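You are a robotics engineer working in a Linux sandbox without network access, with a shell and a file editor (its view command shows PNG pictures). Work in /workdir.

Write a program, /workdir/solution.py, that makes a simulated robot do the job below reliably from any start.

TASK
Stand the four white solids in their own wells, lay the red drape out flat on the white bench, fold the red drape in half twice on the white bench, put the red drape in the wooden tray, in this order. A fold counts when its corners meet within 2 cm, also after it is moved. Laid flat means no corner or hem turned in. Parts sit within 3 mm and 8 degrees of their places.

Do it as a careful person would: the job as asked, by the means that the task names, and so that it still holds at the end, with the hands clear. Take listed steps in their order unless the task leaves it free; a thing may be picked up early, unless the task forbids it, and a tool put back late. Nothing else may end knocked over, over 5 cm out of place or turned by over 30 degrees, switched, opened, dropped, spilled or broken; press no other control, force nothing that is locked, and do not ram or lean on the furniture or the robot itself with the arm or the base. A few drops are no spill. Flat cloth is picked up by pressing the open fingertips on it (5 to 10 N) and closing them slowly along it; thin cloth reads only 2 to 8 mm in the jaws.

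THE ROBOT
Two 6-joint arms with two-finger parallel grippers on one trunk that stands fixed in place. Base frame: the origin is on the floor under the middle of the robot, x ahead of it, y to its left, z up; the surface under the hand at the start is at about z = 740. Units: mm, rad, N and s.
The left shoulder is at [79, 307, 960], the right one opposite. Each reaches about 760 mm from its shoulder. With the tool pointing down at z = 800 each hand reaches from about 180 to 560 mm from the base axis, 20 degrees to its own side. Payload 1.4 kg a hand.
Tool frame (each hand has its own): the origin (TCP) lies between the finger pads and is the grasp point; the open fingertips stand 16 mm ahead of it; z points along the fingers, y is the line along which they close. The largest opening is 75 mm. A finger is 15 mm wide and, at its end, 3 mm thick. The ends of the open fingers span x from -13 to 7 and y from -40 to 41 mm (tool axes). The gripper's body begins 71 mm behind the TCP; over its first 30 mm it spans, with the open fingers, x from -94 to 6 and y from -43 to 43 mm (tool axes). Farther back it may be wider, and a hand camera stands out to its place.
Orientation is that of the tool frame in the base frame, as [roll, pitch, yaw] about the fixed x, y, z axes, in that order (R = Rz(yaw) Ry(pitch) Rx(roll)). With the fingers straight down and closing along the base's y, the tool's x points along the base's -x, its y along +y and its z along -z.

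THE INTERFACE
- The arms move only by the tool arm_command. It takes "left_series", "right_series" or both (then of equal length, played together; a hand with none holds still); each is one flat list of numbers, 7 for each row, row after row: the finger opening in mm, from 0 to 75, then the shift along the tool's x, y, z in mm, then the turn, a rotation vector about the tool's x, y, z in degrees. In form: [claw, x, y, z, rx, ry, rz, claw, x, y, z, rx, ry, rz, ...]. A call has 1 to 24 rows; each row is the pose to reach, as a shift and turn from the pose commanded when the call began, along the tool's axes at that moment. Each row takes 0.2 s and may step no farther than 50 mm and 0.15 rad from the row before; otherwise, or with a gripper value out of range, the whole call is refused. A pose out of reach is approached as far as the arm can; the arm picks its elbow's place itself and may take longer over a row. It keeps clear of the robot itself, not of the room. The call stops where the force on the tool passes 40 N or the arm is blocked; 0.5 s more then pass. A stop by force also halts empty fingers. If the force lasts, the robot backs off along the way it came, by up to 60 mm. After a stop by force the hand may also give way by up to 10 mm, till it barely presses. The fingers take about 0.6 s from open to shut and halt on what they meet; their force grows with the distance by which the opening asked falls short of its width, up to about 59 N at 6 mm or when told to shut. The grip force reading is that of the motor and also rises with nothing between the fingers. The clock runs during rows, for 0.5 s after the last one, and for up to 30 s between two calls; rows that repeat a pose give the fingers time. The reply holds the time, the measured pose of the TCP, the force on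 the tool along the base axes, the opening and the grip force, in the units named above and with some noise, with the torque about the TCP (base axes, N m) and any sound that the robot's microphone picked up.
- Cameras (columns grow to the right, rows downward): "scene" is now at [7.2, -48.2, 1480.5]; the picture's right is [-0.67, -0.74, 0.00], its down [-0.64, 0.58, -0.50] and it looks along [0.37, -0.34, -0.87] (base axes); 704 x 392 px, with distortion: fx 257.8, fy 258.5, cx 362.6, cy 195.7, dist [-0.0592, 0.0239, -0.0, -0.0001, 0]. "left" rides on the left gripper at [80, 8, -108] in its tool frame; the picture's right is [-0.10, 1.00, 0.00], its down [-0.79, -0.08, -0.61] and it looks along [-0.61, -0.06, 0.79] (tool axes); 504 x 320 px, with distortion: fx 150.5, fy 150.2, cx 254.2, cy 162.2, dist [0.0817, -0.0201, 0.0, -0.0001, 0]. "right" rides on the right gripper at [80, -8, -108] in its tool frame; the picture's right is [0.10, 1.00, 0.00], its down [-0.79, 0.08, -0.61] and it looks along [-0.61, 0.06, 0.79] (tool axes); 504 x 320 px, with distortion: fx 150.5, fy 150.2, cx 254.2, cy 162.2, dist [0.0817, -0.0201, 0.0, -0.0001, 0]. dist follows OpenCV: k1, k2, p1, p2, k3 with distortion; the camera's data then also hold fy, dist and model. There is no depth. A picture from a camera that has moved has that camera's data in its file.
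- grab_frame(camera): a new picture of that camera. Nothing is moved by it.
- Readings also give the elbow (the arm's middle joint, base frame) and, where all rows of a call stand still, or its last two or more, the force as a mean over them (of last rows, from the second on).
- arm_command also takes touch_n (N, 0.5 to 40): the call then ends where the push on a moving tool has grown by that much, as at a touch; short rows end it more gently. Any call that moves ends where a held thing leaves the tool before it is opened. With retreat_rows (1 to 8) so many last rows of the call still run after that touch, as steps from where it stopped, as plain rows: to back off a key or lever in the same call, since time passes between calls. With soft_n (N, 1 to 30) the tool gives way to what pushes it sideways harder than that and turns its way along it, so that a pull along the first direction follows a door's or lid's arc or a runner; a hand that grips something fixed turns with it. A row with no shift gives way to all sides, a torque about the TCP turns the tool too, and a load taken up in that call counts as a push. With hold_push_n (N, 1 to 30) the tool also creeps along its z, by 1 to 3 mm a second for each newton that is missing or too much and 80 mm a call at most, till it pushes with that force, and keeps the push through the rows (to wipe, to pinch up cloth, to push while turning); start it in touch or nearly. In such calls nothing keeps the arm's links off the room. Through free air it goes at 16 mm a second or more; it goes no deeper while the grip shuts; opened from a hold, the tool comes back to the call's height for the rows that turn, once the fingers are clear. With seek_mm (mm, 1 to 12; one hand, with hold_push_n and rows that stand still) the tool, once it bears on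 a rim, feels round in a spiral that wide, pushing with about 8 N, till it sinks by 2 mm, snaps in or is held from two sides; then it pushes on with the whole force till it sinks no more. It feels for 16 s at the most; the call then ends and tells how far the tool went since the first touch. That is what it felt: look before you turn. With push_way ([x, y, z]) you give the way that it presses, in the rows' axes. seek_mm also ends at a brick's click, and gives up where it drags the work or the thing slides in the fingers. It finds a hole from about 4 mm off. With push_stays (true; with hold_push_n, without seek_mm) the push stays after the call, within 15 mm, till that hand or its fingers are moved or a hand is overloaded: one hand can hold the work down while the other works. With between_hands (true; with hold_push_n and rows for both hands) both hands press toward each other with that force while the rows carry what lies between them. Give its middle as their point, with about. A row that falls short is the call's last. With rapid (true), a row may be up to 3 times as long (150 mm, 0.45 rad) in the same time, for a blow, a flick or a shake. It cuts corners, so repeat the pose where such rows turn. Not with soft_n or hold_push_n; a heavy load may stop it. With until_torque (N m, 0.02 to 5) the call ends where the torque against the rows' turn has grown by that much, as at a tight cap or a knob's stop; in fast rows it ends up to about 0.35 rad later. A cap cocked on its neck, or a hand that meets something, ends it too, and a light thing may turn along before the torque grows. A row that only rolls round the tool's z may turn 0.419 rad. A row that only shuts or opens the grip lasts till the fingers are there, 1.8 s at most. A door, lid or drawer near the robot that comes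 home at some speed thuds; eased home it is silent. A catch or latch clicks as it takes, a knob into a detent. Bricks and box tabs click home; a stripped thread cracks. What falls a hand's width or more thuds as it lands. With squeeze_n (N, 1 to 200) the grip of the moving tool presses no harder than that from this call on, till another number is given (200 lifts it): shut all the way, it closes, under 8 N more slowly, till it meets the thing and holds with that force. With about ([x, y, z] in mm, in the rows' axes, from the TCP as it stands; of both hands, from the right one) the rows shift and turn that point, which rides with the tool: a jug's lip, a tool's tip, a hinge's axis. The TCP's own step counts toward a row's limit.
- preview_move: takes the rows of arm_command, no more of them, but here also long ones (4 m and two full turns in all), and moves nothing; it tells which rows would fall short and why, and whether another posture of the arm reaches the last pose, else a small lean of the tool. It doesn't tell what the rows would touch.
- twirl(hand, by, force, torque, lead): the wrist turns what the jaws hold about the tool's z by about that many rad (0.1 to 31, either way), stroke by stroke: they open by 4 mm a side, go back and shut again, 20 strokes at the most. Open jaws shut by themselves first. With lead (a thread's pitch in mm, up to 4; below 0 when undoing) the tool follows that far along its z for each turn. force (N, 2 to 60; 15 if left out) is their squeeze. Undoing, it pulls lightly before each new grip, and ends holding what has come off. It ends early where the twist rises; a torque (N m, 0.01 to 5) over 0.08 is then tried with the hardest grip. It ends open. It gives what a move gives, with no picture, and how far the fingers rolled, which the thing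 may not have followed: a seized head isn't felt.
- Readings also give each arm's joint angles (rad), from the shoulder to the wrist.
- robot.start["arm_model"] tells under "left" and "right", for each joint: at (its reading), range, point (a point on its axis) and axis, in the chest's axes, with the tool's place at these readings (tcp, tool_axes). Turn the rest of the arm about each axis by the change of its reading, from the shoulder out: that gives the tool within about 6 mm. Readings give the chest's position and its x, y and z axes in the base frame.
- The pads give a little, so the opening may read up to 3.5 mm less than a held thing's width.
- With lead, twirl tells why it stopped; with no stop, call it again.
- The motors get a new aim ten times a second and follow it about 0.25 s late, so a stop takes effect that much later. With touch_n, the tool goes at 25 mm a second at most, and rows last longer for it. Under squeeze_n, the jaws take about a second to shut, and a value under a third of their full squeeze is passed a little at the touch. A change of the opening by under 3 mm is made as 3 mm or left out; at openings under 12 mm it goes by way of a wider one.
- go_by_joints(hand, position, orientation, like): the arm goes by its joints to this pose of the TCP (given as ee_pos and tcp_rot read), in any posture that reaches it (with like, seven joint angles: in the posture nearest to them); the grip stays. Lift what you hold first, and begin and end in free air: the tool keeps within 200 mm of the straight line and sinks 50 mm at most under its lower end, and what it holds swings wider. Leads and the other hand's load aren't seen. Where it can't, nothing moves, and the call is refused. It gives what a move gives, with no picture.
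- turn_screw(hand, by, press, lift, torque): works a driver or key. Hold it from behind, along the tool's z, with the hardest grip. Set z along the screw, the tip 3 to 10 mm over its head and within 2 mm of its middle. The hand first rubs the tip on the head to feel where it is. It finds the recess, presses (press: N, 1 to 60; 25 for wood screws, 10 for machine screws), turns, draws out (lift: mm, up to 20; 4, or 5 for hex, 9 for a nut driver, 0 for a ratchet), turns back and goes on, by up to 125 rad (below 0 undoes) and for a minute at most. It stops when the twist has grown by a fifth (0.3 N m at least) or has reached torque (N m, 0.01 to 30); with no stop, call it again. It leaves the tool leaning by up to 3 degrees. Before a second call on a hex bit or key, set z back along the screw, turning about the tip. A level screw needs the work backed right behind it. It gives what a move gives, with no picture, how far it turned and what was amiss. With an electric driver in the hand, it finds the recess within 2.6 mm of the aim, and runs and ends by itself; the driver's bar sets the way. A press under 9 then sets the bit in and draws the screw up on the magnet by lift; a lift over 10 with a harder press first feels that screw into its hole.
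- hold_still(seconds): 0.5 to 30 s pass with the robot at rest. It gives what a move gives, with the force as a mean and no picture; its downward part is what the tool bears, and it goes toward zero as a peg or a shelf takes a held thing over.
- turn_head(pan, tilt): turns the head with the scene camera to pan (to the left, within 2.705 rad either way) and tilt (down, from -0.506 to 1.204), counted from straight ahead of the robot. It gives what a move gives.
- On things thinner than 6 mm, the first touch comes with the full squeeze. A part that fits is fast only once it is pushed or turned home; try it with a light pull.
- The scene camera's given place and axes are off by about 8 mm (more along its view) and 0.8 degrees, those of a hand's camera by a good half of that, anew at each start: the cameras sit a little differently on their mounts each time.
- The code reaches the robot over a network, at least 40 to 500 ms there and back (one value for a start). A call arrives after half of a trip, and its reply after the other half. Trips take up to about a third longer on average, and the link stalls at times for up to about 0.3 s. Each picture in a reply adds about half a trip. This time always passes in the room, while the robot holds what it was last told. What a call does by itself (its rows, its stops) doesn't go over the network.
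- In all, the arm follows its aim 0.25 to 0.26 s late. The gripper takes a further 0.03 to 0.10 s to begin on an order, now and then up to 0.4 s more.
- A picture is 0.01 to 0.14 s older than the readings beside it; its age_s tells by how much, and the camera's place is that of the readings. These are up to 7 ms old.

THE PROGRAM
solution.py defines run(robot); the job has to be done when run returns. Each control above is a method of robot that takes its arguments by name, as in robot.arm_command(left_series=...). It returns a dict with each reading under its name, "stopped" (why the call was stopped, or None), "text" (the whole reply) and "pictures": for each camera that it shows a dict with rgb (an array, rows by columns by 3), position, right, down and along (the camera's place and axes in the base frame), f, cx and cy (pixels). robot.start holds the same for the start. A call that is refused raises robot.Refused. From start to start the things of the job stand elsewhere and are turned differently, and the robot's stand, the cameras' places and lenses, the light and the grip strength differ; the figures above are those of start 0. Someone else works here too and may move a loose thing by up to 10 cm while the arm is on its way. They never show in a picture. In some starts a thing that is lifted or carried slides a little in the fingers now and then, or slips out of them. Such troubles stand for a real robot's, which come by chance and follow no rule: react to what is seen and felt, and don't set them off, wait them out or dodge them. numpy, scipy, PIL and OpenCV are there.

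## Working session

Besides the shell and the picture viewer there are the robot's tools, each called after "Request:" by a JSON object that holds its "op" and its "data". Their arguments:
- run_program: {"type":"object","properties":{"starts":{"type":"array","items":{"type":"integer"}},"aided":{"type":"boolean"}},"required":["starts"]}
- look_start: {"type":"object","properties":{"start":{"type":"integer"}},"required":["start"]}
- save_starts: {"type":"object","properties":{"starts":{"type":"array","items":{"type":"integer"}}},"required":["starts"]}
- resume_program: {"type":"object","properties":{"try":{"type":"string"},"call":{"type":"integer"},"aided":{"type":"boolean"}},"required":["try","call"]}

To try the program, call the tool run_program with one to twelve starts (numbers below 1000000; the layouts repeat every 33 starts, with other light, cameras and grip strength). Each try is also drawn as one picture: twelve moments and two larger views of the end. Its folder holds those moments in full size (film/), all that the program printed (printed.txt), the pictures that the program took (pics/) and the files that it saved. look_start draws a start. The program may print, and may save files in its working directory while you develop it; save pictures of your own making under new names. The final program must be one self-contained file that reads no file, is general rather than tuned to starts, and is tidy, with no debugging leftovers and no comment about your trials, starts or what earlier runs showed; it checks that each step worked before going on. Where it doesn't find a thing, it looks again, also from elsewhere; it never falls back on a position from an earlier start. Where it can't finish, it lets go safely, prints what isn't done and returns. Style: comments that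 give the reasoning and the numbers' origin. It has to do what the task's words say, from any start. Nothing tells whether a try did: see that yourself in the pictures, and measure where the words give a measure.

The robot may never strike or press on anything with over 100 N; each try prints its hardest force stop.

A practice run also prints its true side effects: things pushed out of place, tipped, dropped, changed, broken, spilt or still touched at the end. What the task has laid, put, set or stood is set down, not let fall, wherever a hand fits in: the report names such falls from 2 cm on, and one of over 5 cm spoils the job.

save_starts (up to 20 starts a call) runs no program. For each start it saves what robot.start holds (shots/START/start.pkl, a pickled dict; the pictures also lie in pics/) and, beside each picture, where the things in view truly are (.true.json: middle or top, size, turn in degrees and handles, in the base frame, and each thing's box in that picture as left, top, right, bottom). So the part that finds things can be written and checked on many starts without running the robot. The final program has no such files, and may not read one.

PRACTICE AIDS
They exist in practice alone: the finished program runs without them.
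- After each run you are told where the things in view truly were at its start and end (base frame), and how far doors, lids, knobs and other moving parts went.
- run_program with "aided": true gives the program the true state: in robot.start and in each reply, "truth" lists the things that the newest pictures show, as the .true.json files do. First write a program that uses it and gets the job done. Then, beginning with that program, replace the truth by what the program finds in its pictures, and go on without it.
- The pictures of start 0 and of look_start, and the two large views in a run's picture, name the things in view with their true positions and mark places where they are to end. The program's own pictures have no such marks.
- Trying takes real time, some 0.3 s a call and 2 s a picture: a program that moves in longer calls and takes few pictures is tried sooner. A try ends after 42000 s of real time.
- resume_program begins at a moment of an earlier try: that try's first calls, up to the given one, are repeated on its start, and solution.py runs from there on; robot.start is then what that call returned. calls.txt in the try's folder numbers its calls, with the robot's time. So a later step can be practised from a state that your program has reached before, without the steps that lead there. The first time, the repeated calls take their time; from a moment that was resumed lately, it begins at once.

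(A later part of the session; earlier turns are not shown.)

View /workdir/v/a.png

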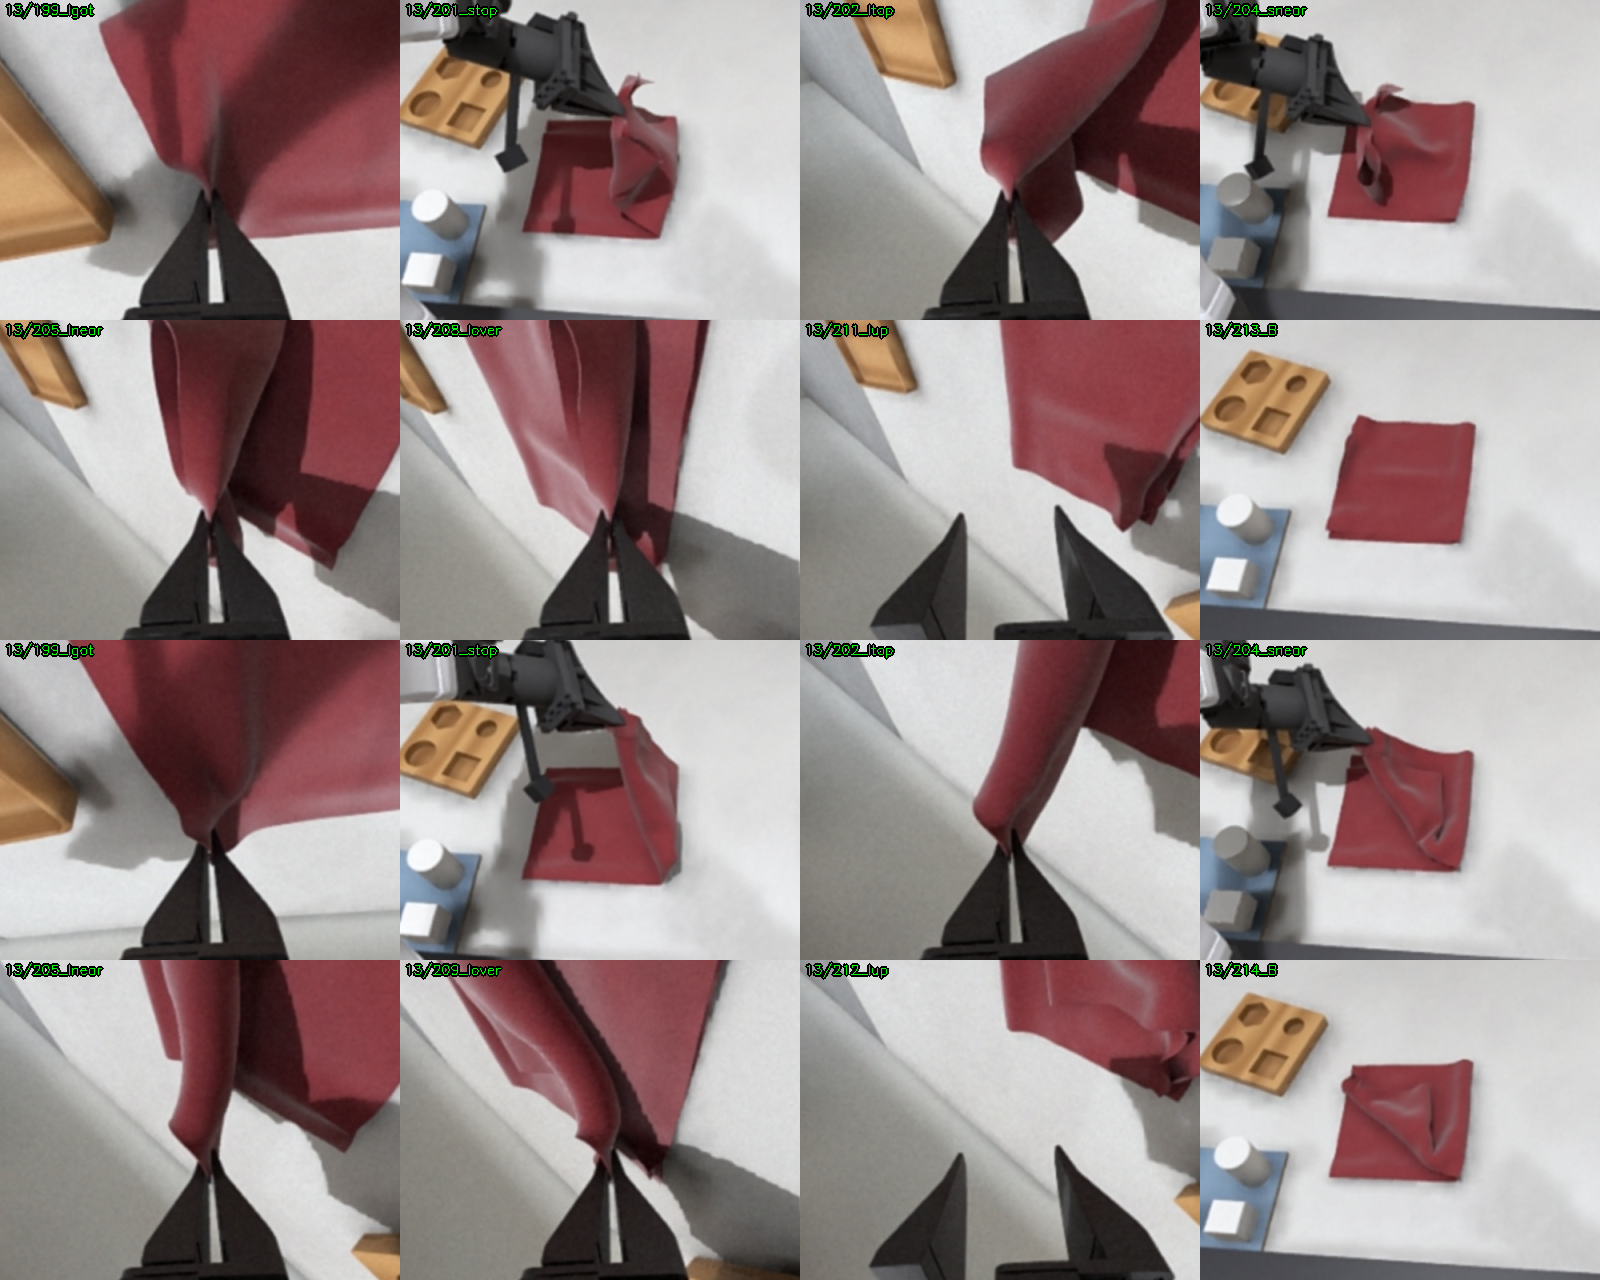

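```bash
cd /workdir && wc -l src/*.py && cat src/00_head.py src/10_kin.py src/20_motion.py
```

```text
    74 src/00_head.py
   115 src/10_kin.py
   280 src/20_motion.py
   141 src/30_view.py
   188 src/35_body.py
   117 src/40_calib.py
   160 src/45_find_solids.py
   256 src/50_cell.py
   283 src/60_solids.py
    82 src/70_see_drape.py
   171 src/75_hands.py
   108 src/80_spread.py
    57 src/x_dev.py
    22 src/x_gap.py
    23 src/x_run.py
  2077 total
"""Seat four solids in their wells, then spread, fold and stow a drape."""
import copy
import itertools
import re

import cv2
import numpy as np
from scipy.optimize import least_squares
from scipy.spatial.distance import cdist
from scipy.spatial.transform import Rotation

BENCH_Z = 740.0
UP = np.array([0.0, 0.0, 1.0])


class Failed(Exception):
    """A step could not be done; the text says why."""


class Stopped(Failed):
    """A move ended before its last row."""


def rx(a):
    c, s = np.cos(a), np.sin(a)
    return np.array([[1, 0, 0], [0, c, -s], [0, s, c]])


def ry(a):
    c, s = np.cos(a), np.sin(a)
    return np.array([[c, 0, s], [0, 1, 0], [-s, 0, c]])


def rz(a):
    c, s = np.cos(a), np.sin(a)
    return np.array([[c, -s, 0], [s, c, 0], [0, 0, 1]])


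def turn_matrix(vector):
    return cv2.Rodrigues(np.asarray(vector, float))[0]


def turn_vector(matrix):
    return cv2.Rodrigues(np.asarray(matrix, float))[0].ravel()


def norm(v):
    return np.linalg.norm(v, axis=-1)


def unit(v):
    v = np.asarray(v, float)
    return v / np.maximum(norm(v), 1e-9)[..., None]


def heading(v):
    return np.arctan2(v[1], v[0])


def level(angle):
    """The level unit vector with that heading."""
    return np.array([np.cos(angle), np.sin(angle), 0.0])


def wrap(angle, period=2 * np.pi):
    return (angle + period / 2) % period - period / 2


def at_height(p, z):
    return np.array([p[0], p[1], z], float)


def first(items):
    return items[0]
# ---------------------------------------------------------------- kinematics
# Link lengths and ranges are those of robot.start["arm_model"] with every
# joint turned back to zero; its fixed third joint is left out.

SIDE = {"left": -1.0, "right": 1.0}
SHOULDER = {hand: np.array([60.0, -300.0 * s, 960.0]) for hand, s in SIDE.items()}
Q_LOW = np.array([-2.583, -1.536, 0.035, -1.536, 0.035, -2.059])
Q_HIGH = np.array([3.019, 2.059, 3.054, 1.536, 3.107, 2.059])
SHOULDER_OUT, UPPER_ARM, WRIST = 20.0, 264.0, 74.0
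FOREARM = np.array([-60.0, 0.0, 245.0])
HAND = np.array([44.0, 0.0, 166.3])
ELBOW_STRAIGHT = np.arctan2(-FOREARM[0], FOREARM[2])
TIP = 16.0  # the fingertips stand this far ahead of the TCP
PLATE_CENTRE, PLATE_HALF = np.array([35.0, 0.0, 883.0]), np.array([115.0, 410.0, 12.0])
TRUNK_CORNER = np.array([170.0, 90.0, 850.0])  # of the room that the robot keeps free round its trunk


def chain(hand, q):
    """A point on each joint's axis, the axes, and the tool's place and turn."""
    s = SIDE[hand]
    R = rz(s * q[0])
    across = R[:, 1]
    shoulder = SHOULDER[hand] + SHOULDER_OUT * R[:, 0]
    R = R @ ry(q[1])
    elbow = shoulder + UPPER_ARM * R[:, 2]
    R = R @ ry(q[2])
    wrist = elbow + R @ FOREARM
    R = R @ ry(q[3])
    knuckle, swing = wrist + WRIST * R[:, 2], s * R[:, 0]
    R = R @ rx(s * (q[4] - np.pi / 2)) @ rz(s * q[5])
    points = np.array([SHOULDER[hand], shoulder, elbow, wrist, knuckle, knuckle])
    axes = np.array([s * UP, across, across, across, swing, s * R[:, 2]])
    return points, axes, knuckle + R @ HAND, R


def forward(hand, q):
    return chain(hand, q)[2:]


def jacobian(hand, q, point=None):
    """How a point of the tool (rows 0-2) and its turn (rows 3-5) follow the joints."""
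    points, axes, p, _ = chain(hand, q)
    return np.vstack([np.cross(axes, (p if point is None else point) - points).T, axes.T])


def inverse(hand, p, R):
    """Elbow-up joint angles; for a pose too far out, those of the stretched arm."""
    s = SIDE[hand]
    w = p - R @ HAND - SHOULDER[hand]
    azimuth = heading(w)
    M = rz(-azimuth) @ R
    swing = np.arccos(np.clip(s * M[1, 2], -1, 1))
    pitch = np.arctan2(M[0, 2], M[2, 2]) % (2 * np.pi)
    roll = s * heading(((ry(pitch) @ rx(s * (swing - np.pi / 2))).T @ M)[:, 0])
    out = np.hypot(w[0], w[1]) - SHOULDER_OUT - WRIST * np.sin(pitch)
    up = w[2] - WRIST * np.cos(pitch)
    fore = np.hypot(FOREARM[0], FOREARM[2])
    cosine = (out ** 2 + up ** 2 - UPPER_ARM ** 2 - fore ** 2) / (2 * UPPER_ARM * fore)
    bend = np.arccos(np.clip(cosine, -1, 1))
    lift = np.arctan2(out, up) - np.arctan2(fore * np.sin(bend), UPPER_ARM + fore * np.cos(bend))
    elbow = bend + ELBOW_STRAIGHT
    return np.array([s * azimuth, lift, elbow, pitch - lift - elbow, swing, roll])


def tool_turn(yaw, lean=0.0):
    """Fingers down and closing across the heading yaw, their tips leaning toward it."""
    return rz(yaw) @ ry(np.pi - lean)


def hand_balls(claw):
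    """Balls (x, y, z, radius in the tool frame) that cover fingers, body and camera."""
    # Cuts through a finger: z, the x of its sloping edge, half its thickness.
    cuts = [(15, -8, 1), (2, -17, 2), (-12, -26, 3), (-26, -36, 5), (-40, -45, 8), (-58, -58, 11)]
    balls = [(x, s * (claw / 2 + r), z, r) for z, edge, r in cuts
             for x in np.linspace(edge + r, 6 - r / 2, 3) for s in (-1, 1)]
    balls += [(x, y, -94, 26) for x in (-74, -20) for y in (-22, 22)]
    return np.array(balls + [(42, 0, -130, 22), (88, 0, -118, 26), (-44, 0, -150, 38)], float)


OPEN = 75.0
OPEN_HAND = hand_balls(OPEN)
# The same for upper arm, forearm, wrist and hand, sized by where preview_move lets the arms meet.
LINK_BALLS = [np.array([(0, 0, 60, 50), (0, 0, 130, 45), (0, 0, 200, 55), (0, 0, 264, 65)]),
              np.array([(-55, 0, 60, 50), (-60, 0, 120, 40), (-60, 0, 180, 42), (-60, 0, 245, 50)]),
              np.array([(-60, 0, 30, 40), (-70, 0, 80, 40), (0, 0, 75, 42)]), OPEN_HAND]


def segment_distance(points, a, b):
    parts = np.clip((points - a) @ (b - a) / ((b - a) @ (b - a)), 0, 1)
    return norm(points - a - parts[..., None] * (b - a))


def body_gap(hand, q, balls):
    """Clearance of a hand from the plate that carries the arms, its own arm and the parked one."""
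    points, _, p, R = chain(hand, q)
    centres = np.vstack([p + balls[:, :3] @ R.T, points[3:5]])
    radii = np.append(balls[:, 3], [40, 40])
    gaps = [norm(np.maximum(abs(centres - PLATE_CENTRE) - PLATE_HALF, 0)),
            norm(np.maximum(abs(centres) - TRUNK_CORNER, 0)),
            segment_distance(centres, points[1], points[2]) - 45]
    own, other = SHOULDER[hand], SHOULDER[hand] * [1, -1, 1]
    gaps += [segment_distance(centres, own - 70 * UP, own) - 50,
             segment_distance(centres, other - 70 * UP, other + UPPER_ARM * UP) - 115]
    return (np.min(gaps, 0) - radii).min()


def arms_gap(left, right):
    """Clearance between the arms at these joint angles, from the shoulders to the fingers."""
    covers = []
    for hand, q in zip(SIDE, (left, right)):
        points, _, p, R = chain(hand, q)
        frames = [(point, rz(SIDE[hand] * q[0]) @ ry(pitch)) for point, pitch in zip(points[1:4], np.cumsum(q[1:4]))]
        covers.append(np.vstack([p + balls[:, :3] @ R.T for (p, R), balls in zip(frames + [(p, R)], LINK_BALLS)]))
    radii = np.vstack(LINK_BALLS)[:, 3]
    return (cdist(*covers) - radii[:, None] - radii).min()
# -------------------------------------------------------------------- motion

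# The joints are springs (N m per rad) with dry friction: each comes to rest
# short of its aim by DEAD_BAND, half the width of its hysteresis loop.
STIFFNESS = np.array([80.0, 80.0, 80.0, 10.0, 10.0, 10.0])
DEAD_BAND = np.radians([0.3, 1.45, 1.0, 0.8, 0.65, 0.55])
# Behind the motor, each link trails by the play of its gear.
GEAR_PLAY = np.radians([0.14, 0.08, 0.04, 0.04, 0.07, 0.08])
JITTER = np.radians(0.15)  # the scatter of where a joint comes to rest
ROW_MM, ROW_RAD, CALL_ROWS = 48.0, 0.145, 24  # just inside arm_command's limits
ARMS_APART = 25.0  # each arm may trail its command by some 10 mm
DETOURS = sorted(itertools.product(range(0, 121, 20), range(-60, 121, 20)), key=lambda d: np.hypot(*d))
LIFT = 95.0  # how far a hand comes straight down and goes straight up
CLEAR_Z = BENCH_Z + 115  # a hand above this passes over everything on the bench


def spread_over(knots, count, way=None):
    """So many even steps through knots that lie so far along a way; the first knot is left out."""
    way = np.arange(len(knots)) if way is None else way
    return np.array([np.interp(np.linspace(0, way[-1], count + 1)[1:], way, k) for k in np.transpose(knots)]).T


class Arm:
    """One arm: what it was told, what it reads, and how its readings err."""

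    def __init__(self, hand, reading):
        self.hand, self.shoulder = hand, SHOULDER[hand]
        self.ahead = inverse(hand, self.shoulder + [300, 0, -100], tool_turn(0))
        self.set_error(np.zeros(12))
        self.update(reading)
        self.told, self.claw = self.read, OPEN  # the pose that the next rows count from
        self.forget_aim()

    def forget_aim(self):
        self.drag = np.zeros(6)  # the way that each joint last moved, -1 to 1
        self.aim = self.q        # the true joint angles that are aimed at
        self.push = np.zeros(3)  # the force that the tool is asked to exert
        self.trim = np.zeros(6)  # what settling has added to the command

    def set_error(self, error):
        """Six joint offsets, then a shift and a turn of the whole arm.

        The shift is counted at a tool ahead of the shoulder, where it is least.
        """
        self.error, self.offset, self.turn = error, error[:6], turn_matrix(error[9:])
        read, true = (forward(self.hand, self.ahead + d)[0] for d in (0, self.offset))
        self.shift = read + error[6:9] - self.turn @ true

    def tool(self, q):
        """The true pose of the tool at true joint angles."""
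        p, R = forward(self.hand, q)
        return self.turn @ p + self.shift, self.turn @ R

    def joints(self, p, R):
        return inverse(self.hand, (p - self.shift) @ self.turn, self.turn.T @ R)

    def update(self, reading):
        turn = Rotation.from_euler("xyz", reading[self.hand + "_tcp_rot"]).as_matrix()
        self.read = (np.array(reading[self.hand + "_ee_pos"], float), turn)
        self.width = float(reading[self.hand + "_width"])
        self.force = np.array(reading[self.hand + "_contact_force"], float)

    @property
    def q(self):
        return inverse(self.hand, *self.read) + self.offset - GEAR_PLAY * self.drag

    @property
    def pose(self):
        return self.tool(self.q)

    @property
    def goal(self):
        return self.tool(self.aim)

    def leeways(self, p, R):
        """About the radians left to the joint stops, a stretched elbow, a singular wrist and the robot itself."""
        q = self.joints(p, R)
        short = norm(self.tool(q)[0] - p) if q[2] <= ELBOW_STRAIGHT else 0.0
        return np.append(np.minimum(q - Q_LOW, Q_HIGH - q),
                         [0.5 * (q[2] - ELBOW_STRAIGHT - 0.15) - short / 100, 1.25 - abs(q[4] - np.pi / 2),
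                          (body_gap(self.hand, q, OPEN_HAND) - 8) / 150])

    def leeway(self, p, R):
        return self.leeways(p, R).min()

    def line(self, p, R=None, step=30.0, rows=1, start=None):
        """Joint rows that take the tool along a straight line."""
        p0, R0 = start or self.goal
        turn = turn_vector(R0.T @ (R0 if R is None else R))
        n = int(np.ceil(max(rows, norm(p - p0) / step, norm(turn) * 280 / step)))
        return [self.joints(p0 + t * (p - p0), R0 @ turn_matrix(t * turn))
                for t in np.arange(1, n + 1) / n]

    def swing(self, p, R, floor=CLEAR_Z, step=40.0):
        """Joint rows to a pose: by the joints, but over floor and round the robot itself."""
        def cleared(q):
            place, turn = self.tool(q)
            lowest = (place[2] + OPEN_HAND[:, :3] @ turn[2] - OPEN_HAND[:, 3]).min()
            place = place + max(0.0, floor - lowest) * UP
            out = level(heading(place - self.shoulder))
            for rise, away in DETOURS:
                if self.leeway(place + rise * UP + away * out, turn) > enough:
                    return self.joints(place + rise * UP + away * out, turn)
            return q

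        enough = min(0.08, self.leeway(p, R), self.leeway(*self.goal)) - 0.01
        end = self.joints(p, R)
        knots = np.array([self.aim, *map(cleared, np.linspace(self.aim, end, 25)), end])
        poses = [self.tool(q) for q in knots]
        way = np.cumsum([0] + [max(norm(b[0] - a[0]), 300 * norm(turn_vector(a[1].T @ b[1])), 1e-3)
                               for a, b in zip(poses, poses[1:])])
        self.trim = np.zeros(6)
        return spread_over(knots, int(np.ceil(way[-1] / step)), way)

    def order(self, q, push):
        """The pose to command so that the joints come to q and the tool exerts push."""
        self.drag = np.clip(self.drag + (q - self.aim) / 0.002, -1, 1)
        self.aim, self.push = q, push
        points, _, p, _ = chain(self.hand, q)
        band = DEAD_BAND.copy()
        # The shoulder's friction grows with its load, so with the wrist's reach.
        band[1] *= 0.55 + 0.45 * norm((points[3] - points[1])[:2]) / 380
        spring = jacobian(self.hand, q)[:3].T @ push / 1000 / STIFFNESS
        told = q - self.offset + self.drag * (band + GEAR_PLAY) + spring + self.trim
        told[2] = max(told[2], ELBOW_STRAIGHT + 0.1)
        return forward(self.hand, np.clip(told, Q_LOW + 0.02, Q_HIGH - 0.02))

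    def make_up(self):
        """Add to the command what each joint still lacks, where that is more than its jitter."""
        lack = self.aim - self.q
        matters = abs(lack) > JITTER + GEAR_PLAY
        # A joint that has gone too far must cross its dead band again, and then tends to jump.
        back = matters & (lack * self.drag < 0)
        self.trim += matters * lack - back * np.sign(lack) * 2 * JITTER
        self.drag = np.where(matters, np.sign(lack), self.drag)


def in_short_rows(tracks):
    """The same tracks, with rows put in wherever a step is longer than arm_command takes."""
    rows = {arm: [arm.told] for arm in tracks}
    for poses in zip(*tracks.values()):
        steps = [(p - old[-1][0], turn_vector(old[-1][1].T @ R), claw)
                 for (p, R, claw), old in zip(poses, rows.values())]
        parts = int(max(max(norm(shift) / ROW_MM, norm(turn) / ROW_RAD) for shift, turn, _ in steps)) + 1
        for (shift, turn, claw), old in zip(steps, rows.values()):
            p, R = old[-1][:2]
            old += [(p + t * shift, R @ turn_matrix(t * turn), claw) for t in np.arange(1, parts + 1) / parts]
    return {arm: old[1:] for arm, old in rows.items()}


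class Rig:
    """The robot with its two arms."""

    def __init__(self, robot):
        self.robot = robot
        self.left, self.right = self.arms = [Arm(hand, robot.start) for hand in SIDE]
        self.reply = robot.start

    def note(self, reply):
        self.reply = reply
        for arm in self.arms:
            arm.update(reply)

    def wait(self, seconds):
        self.note(self.robot.hold_still(seconds=seconds))

    def play(self, paths, claw=None, push=(0, 0, 0), rest=2):
        """Run joint rows ({arm: rows}) while the opening and the push ramp to new values.

        The wrists need two rows of rest to catch up.
        """
        n = max(len(path) for path in paths.values())
        tracks = {arm: [] for arm in paths}
        for arm, path in paths.items():
            claw0, push0 = arm.claw, arm.push
            claw1 = claw0 if claw is None else claw[arm] if isinstance(claw, dict) else claw
            for t, q in zip(np.arange(1, n + 1) / n, spread_over([arm.aim, *path], n)):
                pose = arm.order(q, push0 + t * (np.asarray(push) - push0))
                tracks[arm].append((*pose, claw0 + t * (claw1 - claw0)))
            tracks[arm] += tracks[arm][-1:] * rest
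        self.follow(tracks)

    def follow(self, tracks):
        """Command poses ({arm: [(place, turn, opening)]}), call after call.

        A joint that sticks in its dead band can stop a call as blocked, and a
        change in a pinched fold as a lost load; both are worth going on after.
        """
        stops = 0
        while any(tracks.values()):
            tracks = in_short_rows(tracks)
            done = min(CALL_ROWS, *map(len, tracks.values()))
            series = {}
            for arm, track in tracks.items():
                p0, R0 = arm.told
                series[arm.hand + "_series"] = [
                    float(x) for p, R, claw in track[:done]
                    for x in (np.clip(claw, 0, OPEN), *(R0.T @ (p - p0)), *np.degrees(turn_vector(R0.T @ R)))]
            self.note(self.robot.arm_command(**series))
            short = re.search(".*out of reach.*", self.reply["text"])
            trouble = self.reply["stopped"] or (short and short[0])
            if trouble:
                print("  !", trouble[:150], [a.width for a in tracks])  # dev
                row = re.search(r"row (\d+)", trouble)
                done, stops = min(done, int(row[1])) if row else done, stops + 1
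            for arm, track in tracks.items():
                arm.told, arm.claw = track[done - 1][:2], track[done - 1][2]
                if trouble:
                    self.resync(arm)
            if trouble and (stops > 3 or not re.search("blocked|left the", trouble)):
                for arm in tracks:
                    arm.forget_aim()
                raise Stopped(trouble)
            tracks = {arm: track[done - bool(trouble):] for arm, track in tracks.items()}

    def resync(self, arm):
        """Make the commanded pose known again by commanding the present one in the base frame."""
        p, R = arm.told = arm.read
        try:
            self.note(self.robot.go_by_joints(
                hand=arm.hand, position=p.tolist(),
                orientation=Rotation.from_matrix(R).as_euler("xyz").tolist(),
                like=list(self.reply[arm.hand + "_joint angles"])))
        except self.robot.Refused as refusal:
            print("The commanded pose is taken from the reading:", refusal)

    def move(self, arm, p, R=None, step=30.0, **options):
        self.play({arm: arm.line(p, R, step)}, **options)

    def stay(self, arms, rows, **options):
        """Rows in which only the opening or the push changes."""
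        self.play({arm: [arm.aim] * rows for arm in arms}, **options)

    def settle(self, arms, within=2.5, tries=3):
        """Correct the command till the tools read within so many mm of their goals."""
        for _ in range(tries):
            off = [arm for arm in arms if norm(arm.pose[0] - arm.goal[0]) > within]
            if not off:
                return
            for arm in off:
                arm.make_up()
            self.stay(off, 2, rest=0)

    def travel(self, arm, p, R, floor=CLEAR_Z, **options):
        self.play({arm: arm.swing(p, R, floor)}, **options)

    def travel_all(self, poses, **options):
        """Swing arms to poses ({arm: pose}) together, bowing outward as far as keeps them apart."""
        paths = {arm: arm.swing(*pose) for arm, pose in poses.items()}
        if len(paths) == 2:
            n = max(8, *map(len, paths.values()))
            bow = np.outer(np.minimum(1, 2 * np.sin(np.linspace(0, np.pi, n + 1)[1:])), [-1, 0, 0, 0, 0, 0])
            choices = []
            for aside in (0.0, 0.15, 0.3, 0.5, 0.7):
                rows = [spread_over([arm.aim, *paths[arm]], n) + aside * bow for arm in self.arms]
                gap = min(arms_gap(*joints) for joints in list(zip(*rows))[:-1])
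                choices.append((min(gap, ARMS_APART) - 10 * aside, rows))
            paths = dict(zip(self.arms, max(choices, key=first)[1]))
        if paths:
            self.play(paths, **options)

    def let_go(self, arms, claw):
        """Ease the push, open and rise from where the hands truly are."""
        poses = {arm: arm.pose for arm in arms}
        for arm in arms:
            arm.trim = np.zeros(6)
        self.play({arm: arm.line(*pose) for arm, pose in poses.items()}, rest=1)
        self.stay(arms, 3, claw=claw, rest=1)
        self.play({arm: arm.line(p + np.clip(CLEAR_Z + 45 - p[2], 0, LIFT) * UP, step=12)
                   for arm, (p, _) in poses.items()})

    def park(self, arms):
        """Swing arms, folded short, to their own sides, out of the scene camera's way."""
        poses = {}
        for arm in arms:
            yaw = -SIDE[arm.hand] * np.radians(118)
            place = arm.shoulder + 210 * level(yaw) + 20 * UP
            if norm(arm.goal[0] - place) > 30:
                poses[arm] = place, tool_turn(yaw)
        self.travel_all(poses)
```

```bash
cd /workdir && cat src/70_see_drape.py src/75_hands.py
```

```text
# ---------------------------------------------------------- seeing the drape

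DRAPE = 395.0  # the side of the square drape
CLOTH_Z = BENCH_Z + 1.5
OUTLINE_STEP = 2.0
ZOOM = 3  # outlines are traced in a picture enlarged so many times


def cloth_mask(view):
    """The drape in the enlarged picture, cut where its colour is half blended with the ground's."""
    # This mix of the colours is near zero for white, grey, wood and blue alike.
    redness = view.colour @ np.float32([1, -2, 1])
    core = cv2.morphologyEx(np.uint8(view.red & (redness > 0.05)), cv2.MORPH_OPEN, disc(1))
    share = redness / np.maximum(cv2.dilate(cv2.blur(redness, (3, 3)), disc(2)), 0.05)
    share = np.maximum(share * cv2.dilate(core, disc(2)), cv2.erode(core, disc(1)))
    return np.uint8(cv2.resize(share, None, fx=ZOOM, fy=ZOOM, interpolation=cv2.INTER_LINEAR) > 0.5)


def fit_line(points):
    """A point on the best line, its direction from the first point on, and the scatter about it."""
    middle = points.mean(0)
    _, spread, axes = np.linalg.svd(points - middle, full_matrices=False)
    return middle, axes[0] * np.sign(axes[0] @ (points[-1] - points[0])), spread[1] / len(points) ** 0.5


class Tip:
    """A place where an outline juts out, with the two edges that lead away from it."""

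    def __init__(self, outline, index):
        self.index = index
        runs = [outline.run(index, way * DRAPE) for way in (1, -1)]
        # The picture's blur rounds off the first few millimetres.
        (a, one, scatter_a), (b, other, scatter_b) = (fit_line(run[3:22]) for run in runs)
        self.hems = one, other
        self.angle = np.arccos(np.clip(one @ other, -1, 1))
        crossing = a + one * np.linalg.lstsq(np.array([one, -other]).T, b - a, rcond=None)[0][0]
        self.bluntness = norm(crossing - runs[0][0])
        self.p = crossing if self.bluntness < 7 else runs[0][0]
        self.scatter = max(scatter_a, scatter_b)
        self.lengths = [self.smooth_length(run) for run in runs]
        inside = self.p + np.mgrid[8:41:4, 8:41:4].reshape(2, -1).T @ np.array(self.hems)
        self.roughness = np.log(sample(outline.view.grey, outline.view.project(inside)) + 0.02).std()
        doubts = [(self.angle - np.pi / 2) / 0.2, self.bluntness / 10, self.scatter / 1.0, self.roughness / 0.1,
                  60 / sum(self.lengths)]
        self.cornerness = 1 / (1 + np.square(doubts).sum() ** 2)

    @staticmethod
    def smooth_length(run):
        """How far an edge goes on without a kink."""
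        ways = unit(run[10:] - run[3:-7])
        kinks = np.append((ways[7:] * ways[:-7]).sum(1) < np.cos(0.4), True)
        return (kinks.argmax() + 12) * OUTLINE_STEP


class Outline:
    """The drape's outline in a view, as points on the bench, anticlockwise."""

    def __init__(self, view):
        self.view = view
        contours = cv2.findContours(cloth_mask(view), cv2.RETR_EXTERNAL, cv2.CHAIN_APPROX_NONE)[0]
        contour = max(contours, key=cv2.contourArea, default=())
        if len(contour) < 60 * ZOOM:
            raise Failed("the drape is not to be seen")
        points = view.on_plane((contour[:, 0] + 0.5) / ZOOM - 0.5, CLOTH_Z)
        points = np.clip(np.mean([np.roll(points, k, 0) for k in range(-2, 3)], 0), -1200, 1200)
        area = cv2.contourArea(np.float32(points[:, :2]), oriented=True)
        points, self.area = points[::1 if area > 0 else -1], abs(area)
        way = np.cumsum(norm(points - np.roll(points, 1, 0)))
        stops = np.arange(0, way[-1], OUTLINE_STEP)
        self.points = np.array([np.interp(stops, way, k, period=way[-1]) for k in points.T]).T

    def run(self, index, length):
        """The points from index on for so many mm, clockwise if that is below zero."""
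        steps = np.sign(length) * np.arange(abs(length) / OUTLINE_STEP)
        return self.points[(index + steps.astype(int)) % len(self.points)]

    def tips(self):
        ahead, behind = (unit(np.roll(self.points, k, 0) - self.points) for k in (-9, 9))
        turn = np.arctan2(np.cross(ahead, behind)[:, 2], -(ahead * behind).sum(1))
        sharpest = turn >= np.max([np.roll(turn, k) for k in range(-9, 10)], 0)
        seen = sample(cv2.erode(self.view.open, disc(2)), self.view.project(self.points)) > 0
        return [Tip(self, i) for i in np.flatnonzero(sharpest & seen & (turn > 0.45))]
# -------------------------------------------------------- handling the drape

FINGERTIP = np.array([0.0, 0.0, TIP])
TIP_HALF = 7.0  # half the length of a fingertip's end
PRESS = 7.0  # N
TIPPED = 0.033  # rad; the outer finger stands 2 mm lower, so that no hem gets under it


class Pinch:
    """Where the two fingertips come down. The inner one stays; the outer one shoves a pleat against it."""

    def __init__(self, outer, inner, merit=0.0):
        self.outer, self.inner = at_height(outer, BENCH_Z), at_height(inner, BENCH_Z)
        self.p, self.opening = (self.outer + self.inner) / 2, norm(inner - outer)
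        self.yaw, self.merit = heading(inner - outer) + np.pi / 2, merit


class Grip:
    """A way for an arm to stand on a pinch."""

    def __init__(self, arm, pinch, yaw, lean):
        self.arm, self.pinch, self.yaw, self.lean = arm, pinch, yaw, lean
        self.R = turn_matrix(TIPPED * np.cross(unit(pinch.inner - pinch.outer), UP)) @ tool_turn(yaw, lean)
        self.merit = pinch.merit - 0.3 * lean ** 2
        self.q = arm.joints(*self.pose())

    def pose(self, height=0.0, shut=False):
        """The tool's pose with the lowest corners of its fingertips so high over the bench."""
        lowest = FINGERTIP - [TIP_HALF * np.clip(8 * self.R[2, 0], -1, 1), 0, 0]
        middle = (self.pinch.inner if shut else self.pinch.p) - self.R @ FINGERTIP
        return at_height(middle, BENCH_Z + height - self.R[2] @ lowest), self.R


def resampled(points, count):
    """So many points at even steps along a broken line, its first point left out."""
    return spread_over(points, count, np.cumsum(np.append(0, norm(np.diff(points, axis=0)) + 1e-6)))


def give_way(wishes, tilts):
    """Tilt hands about their fingertips ({arm: (place, turn)}) no more than reach and the other arm demand.

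    The search begins at tilts, a rotation vector for each hand. Gives the new
    tilts, the joint angles by hand, and by how much the worst margin falls short.
    """
    def poses(x):
        turns = [turn_matrix(tilt) @ R for tilt, (_, R) in zip(x.reshape(-1, 3), wishes.values())]
        return {arm: (tip - R @ FINGERTIP, R) for R, (arm, (tip, _)) in zip(turns, wishes.items())}

    def joints(x):
        return {arm.hand: arm.joints(*pose) for arm, pose in poses(x).items()}

    def lacks(x):
        margins = [arm.leeways(*pose) - 0.1 for arm, pose in poses(x).items()]
        if len(wishes) == 2:
            margins.append([(arms_gap(**joints(x)) - ARMS_APART) / 150])
        return np.maximum(-np.concatenate(margins), 0)

    def residuals(x):
        # A twist about the vertical wrinkles the cloth more than a tilt does.
        return np.concatenate([x * np.tile([1, 1, 1.5], len(wishes)), 0.7 * (x - tilts), 15 * lacks(x)])

    if tilts.any() or lacks(tilts).any():
        tilts = least_squares(lambda x: residuals(x - 1), tilts + 1, diff_step=2e-3, ftol=1e-2, xtol=1e-3,
                              x_scale=0.1, max_nfev=25).x.round(3) - 1
    return tilts, joints(tilts), lacks(tilts).max()


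def fingertips(pose):
    return pose[0] + pose[1] @ FINGERTIP


class Hands:
    """Pinching, carrying and releasing cloth."""

    def __init__(self, cell):
        self.cell = cell
        self.held = {}     # the grip of each arm that holds cloth
        self.bearing = {}  # the turn that is wished for its hand
        self.tilt = {}     # and how that has given way

    def grips(self, arm, pinches):
        """The grips of an arm on any of the pinches that are within its reach, the best first."""
        grips, obstacles = [], self.cell.obstacles()
        for pinch, flip in itertools.product(pinches, (0, np.pi)):
            balls, azimuth = hand_balls(pinch.opening), heading(pinch.p - arm.shoulder)
            balls = balls[balls[:, 2] < 0]  # the fingertips are meant to touch
            for lean in LEANS:
                grip = Grip(arm, pinch, azimuth + wrap(pinch.yaw + flip - azimuth), lean)
                ease = self.cell.ease(arm, *grip.pose(), balls, obstacles)
                grip.merit += min(ease, 0.45) - 0.03 * abs(grip.yaw - azimuth)
                grips += [grip] * bool(ease > 0.05)
        return sorted(grips, key=lambda grip: -grip.merit)

    def pair(self, for_left, for_right):
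        """The best grips of both hands, on their choices of pinches, that keep the arms apart, or None."""
        lefts = self.grips(self.cell.left, for_left)
        pairs = itertools.product(lefts, lefts and self.grips(self.cell.right, for_right))
        for pair in sorted(pairs, key=lambda pair: -pair[0].merit - pair[1].merit)[:8000]:
            if arms_gap(pair[0].q, pair[1].q) > ARMS_APART:
                return pair
        return None

    def approach(self, grips, height=25.0):
        cell = self.cell
        openings = {grip.arm: grip.pinch.opening for grip in grips}
        cell.travel_all({grip.arm: grip.pose(LIFT) for grip in grips if abs(grip.arm.aim - grip.q).max() > 0.4},
                        claw=openings, rest=0)
        cell.play({grip.arm: grip.arm.line(*grip.pose(height), 20) for grip in grips}, claw=openings)
        cell.settle([grip.arm for grip in grips], tries=2)

    def pinch(self, grips, rows=10):
        """Press the open fingertips down, close them slowly and lift them a little."""
        cell, arms = self.cell, [grip.arm for grip in grips]
        self.approach(grips)
        cell.play({grip.arm: grip.arm.line(*grip.pose(), 6) for grip in grips}, rest=0)
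        cell.stay(arms, 3, push=-PRESS * UP)
        for arm in arms: print("   pressed", arm.hand, arm.pose[0] - arm.goal[0], arm.force)  # dev
        for grip in grips:
            self.held[grip.arm], self.bearing[grip.arm], self.tilt[grip.arm] = grip, grip.R, np.zeros(3)
        cell.play({grip.arm: grip.arm.line(*grip.pose(shut=True), rows=rows) for grip in grips},
                  push=-PRESS * UP, claw=0.0)
        for arm in arms: print("   shut", arm.hand, arm.pose[0] - arm.goal[0], arm.force)  # dev
        cell.play({grip.arm: grip.arm.line(*grip.pose(15, shut=True), 7) for grip in grips})
        print("   widths", [arm.width for arm in arms], "call", SPY[0].calls)  # dev

    def carry(self, ways, turn=np.eye(3), step=25.0, **options):
        """Take the fingertips along broken lines ({arm: points}) while the hands turn by a matrix, or each by its own.

        Cloth doesn't mind a twist, so the hands give way as far as the arms need it.
        """
        lines = {arm: [fingertips(arm.goal), *points] for arm, points in ways.items()}
        count = int(max(norm(np.diff(line, axis=0)).sum() for line in lines.values()) / step) + 1
        wishes = []
        for arm, line in lines.items():
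            vector = turn_vector(turn[arm] if isinstance(turn, dict) else turn)
            turns = [turn_matrix(t * vector) @ self.bearing[arm] for t in np.arange(1, count + 1) / count]
            self.bearing[arm] = turns[-1]
            wishes.append(zip(resampled(line, count), turns))
        paths = {arm: [] for arm in ways}
        worst, t0 = 0, time.time()  # dev
        for row in zip(*wishes):
            tilts, joints, _ = give_way(dict(zip(ways, row)), np.concatenate([self.tilt[arm] for arm in ways]))
            worst = max(worst, _)  # dev
            for arm, tilt in zip(ways, tilts.reshape(-1, 3)):
                self.tilt[arm] = tilt
                paths[arm].append(joints[arm.hand])
        if tilts.any(): print("   lack %.2f" % worst, np.degrees(tilts).round(), "%.1f s" % (time.time() - t0))  # dev
        self.cell.play(paths, **options)

    def release(self):
        """Open while the inner fingers stay where they are, so that the pleats spring out flat; then rise."""
        paths = {}
        for arm, grip in self.held.items():
            p, R = arm.goal
            out = R @ grip.R.T @ (grip.pinch.p - grip.pinch.inner)
            paths[arm] = arm.line(p + out + 2 * max(0.0, -out[2]) * UP, rows=5)
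        self.cell.play(paths, claw={arm: grip.pinch.opening for arm, grip in self.held.items()})
        self.carry({arm: [fingertips(arm.goal) + LIFT * UP] for arm in self.held}, step=12)
        self.held = {}

    def stretch(self, most):
        """Draw the hands apart till the cloth between them is taut; gives their distance."""
        left, right = arms = self.cell.arms
        while True:
            ends = [fingertips(arm.goal) for arm in arms]
            asked, span = norm(ends[0] - ends[1]), norm(fingertips(left.pose) - fingertips(right.pose))
            if asked - span > 14 or asked > most:
                print("   stretch %.0f %.0f" % (asked, span))  # dev
                return span
            out = 12 * unit(ends[0] - ends[1])
            self.carry({left: [ends[0] + out], right: [ends[1] - out]})
```

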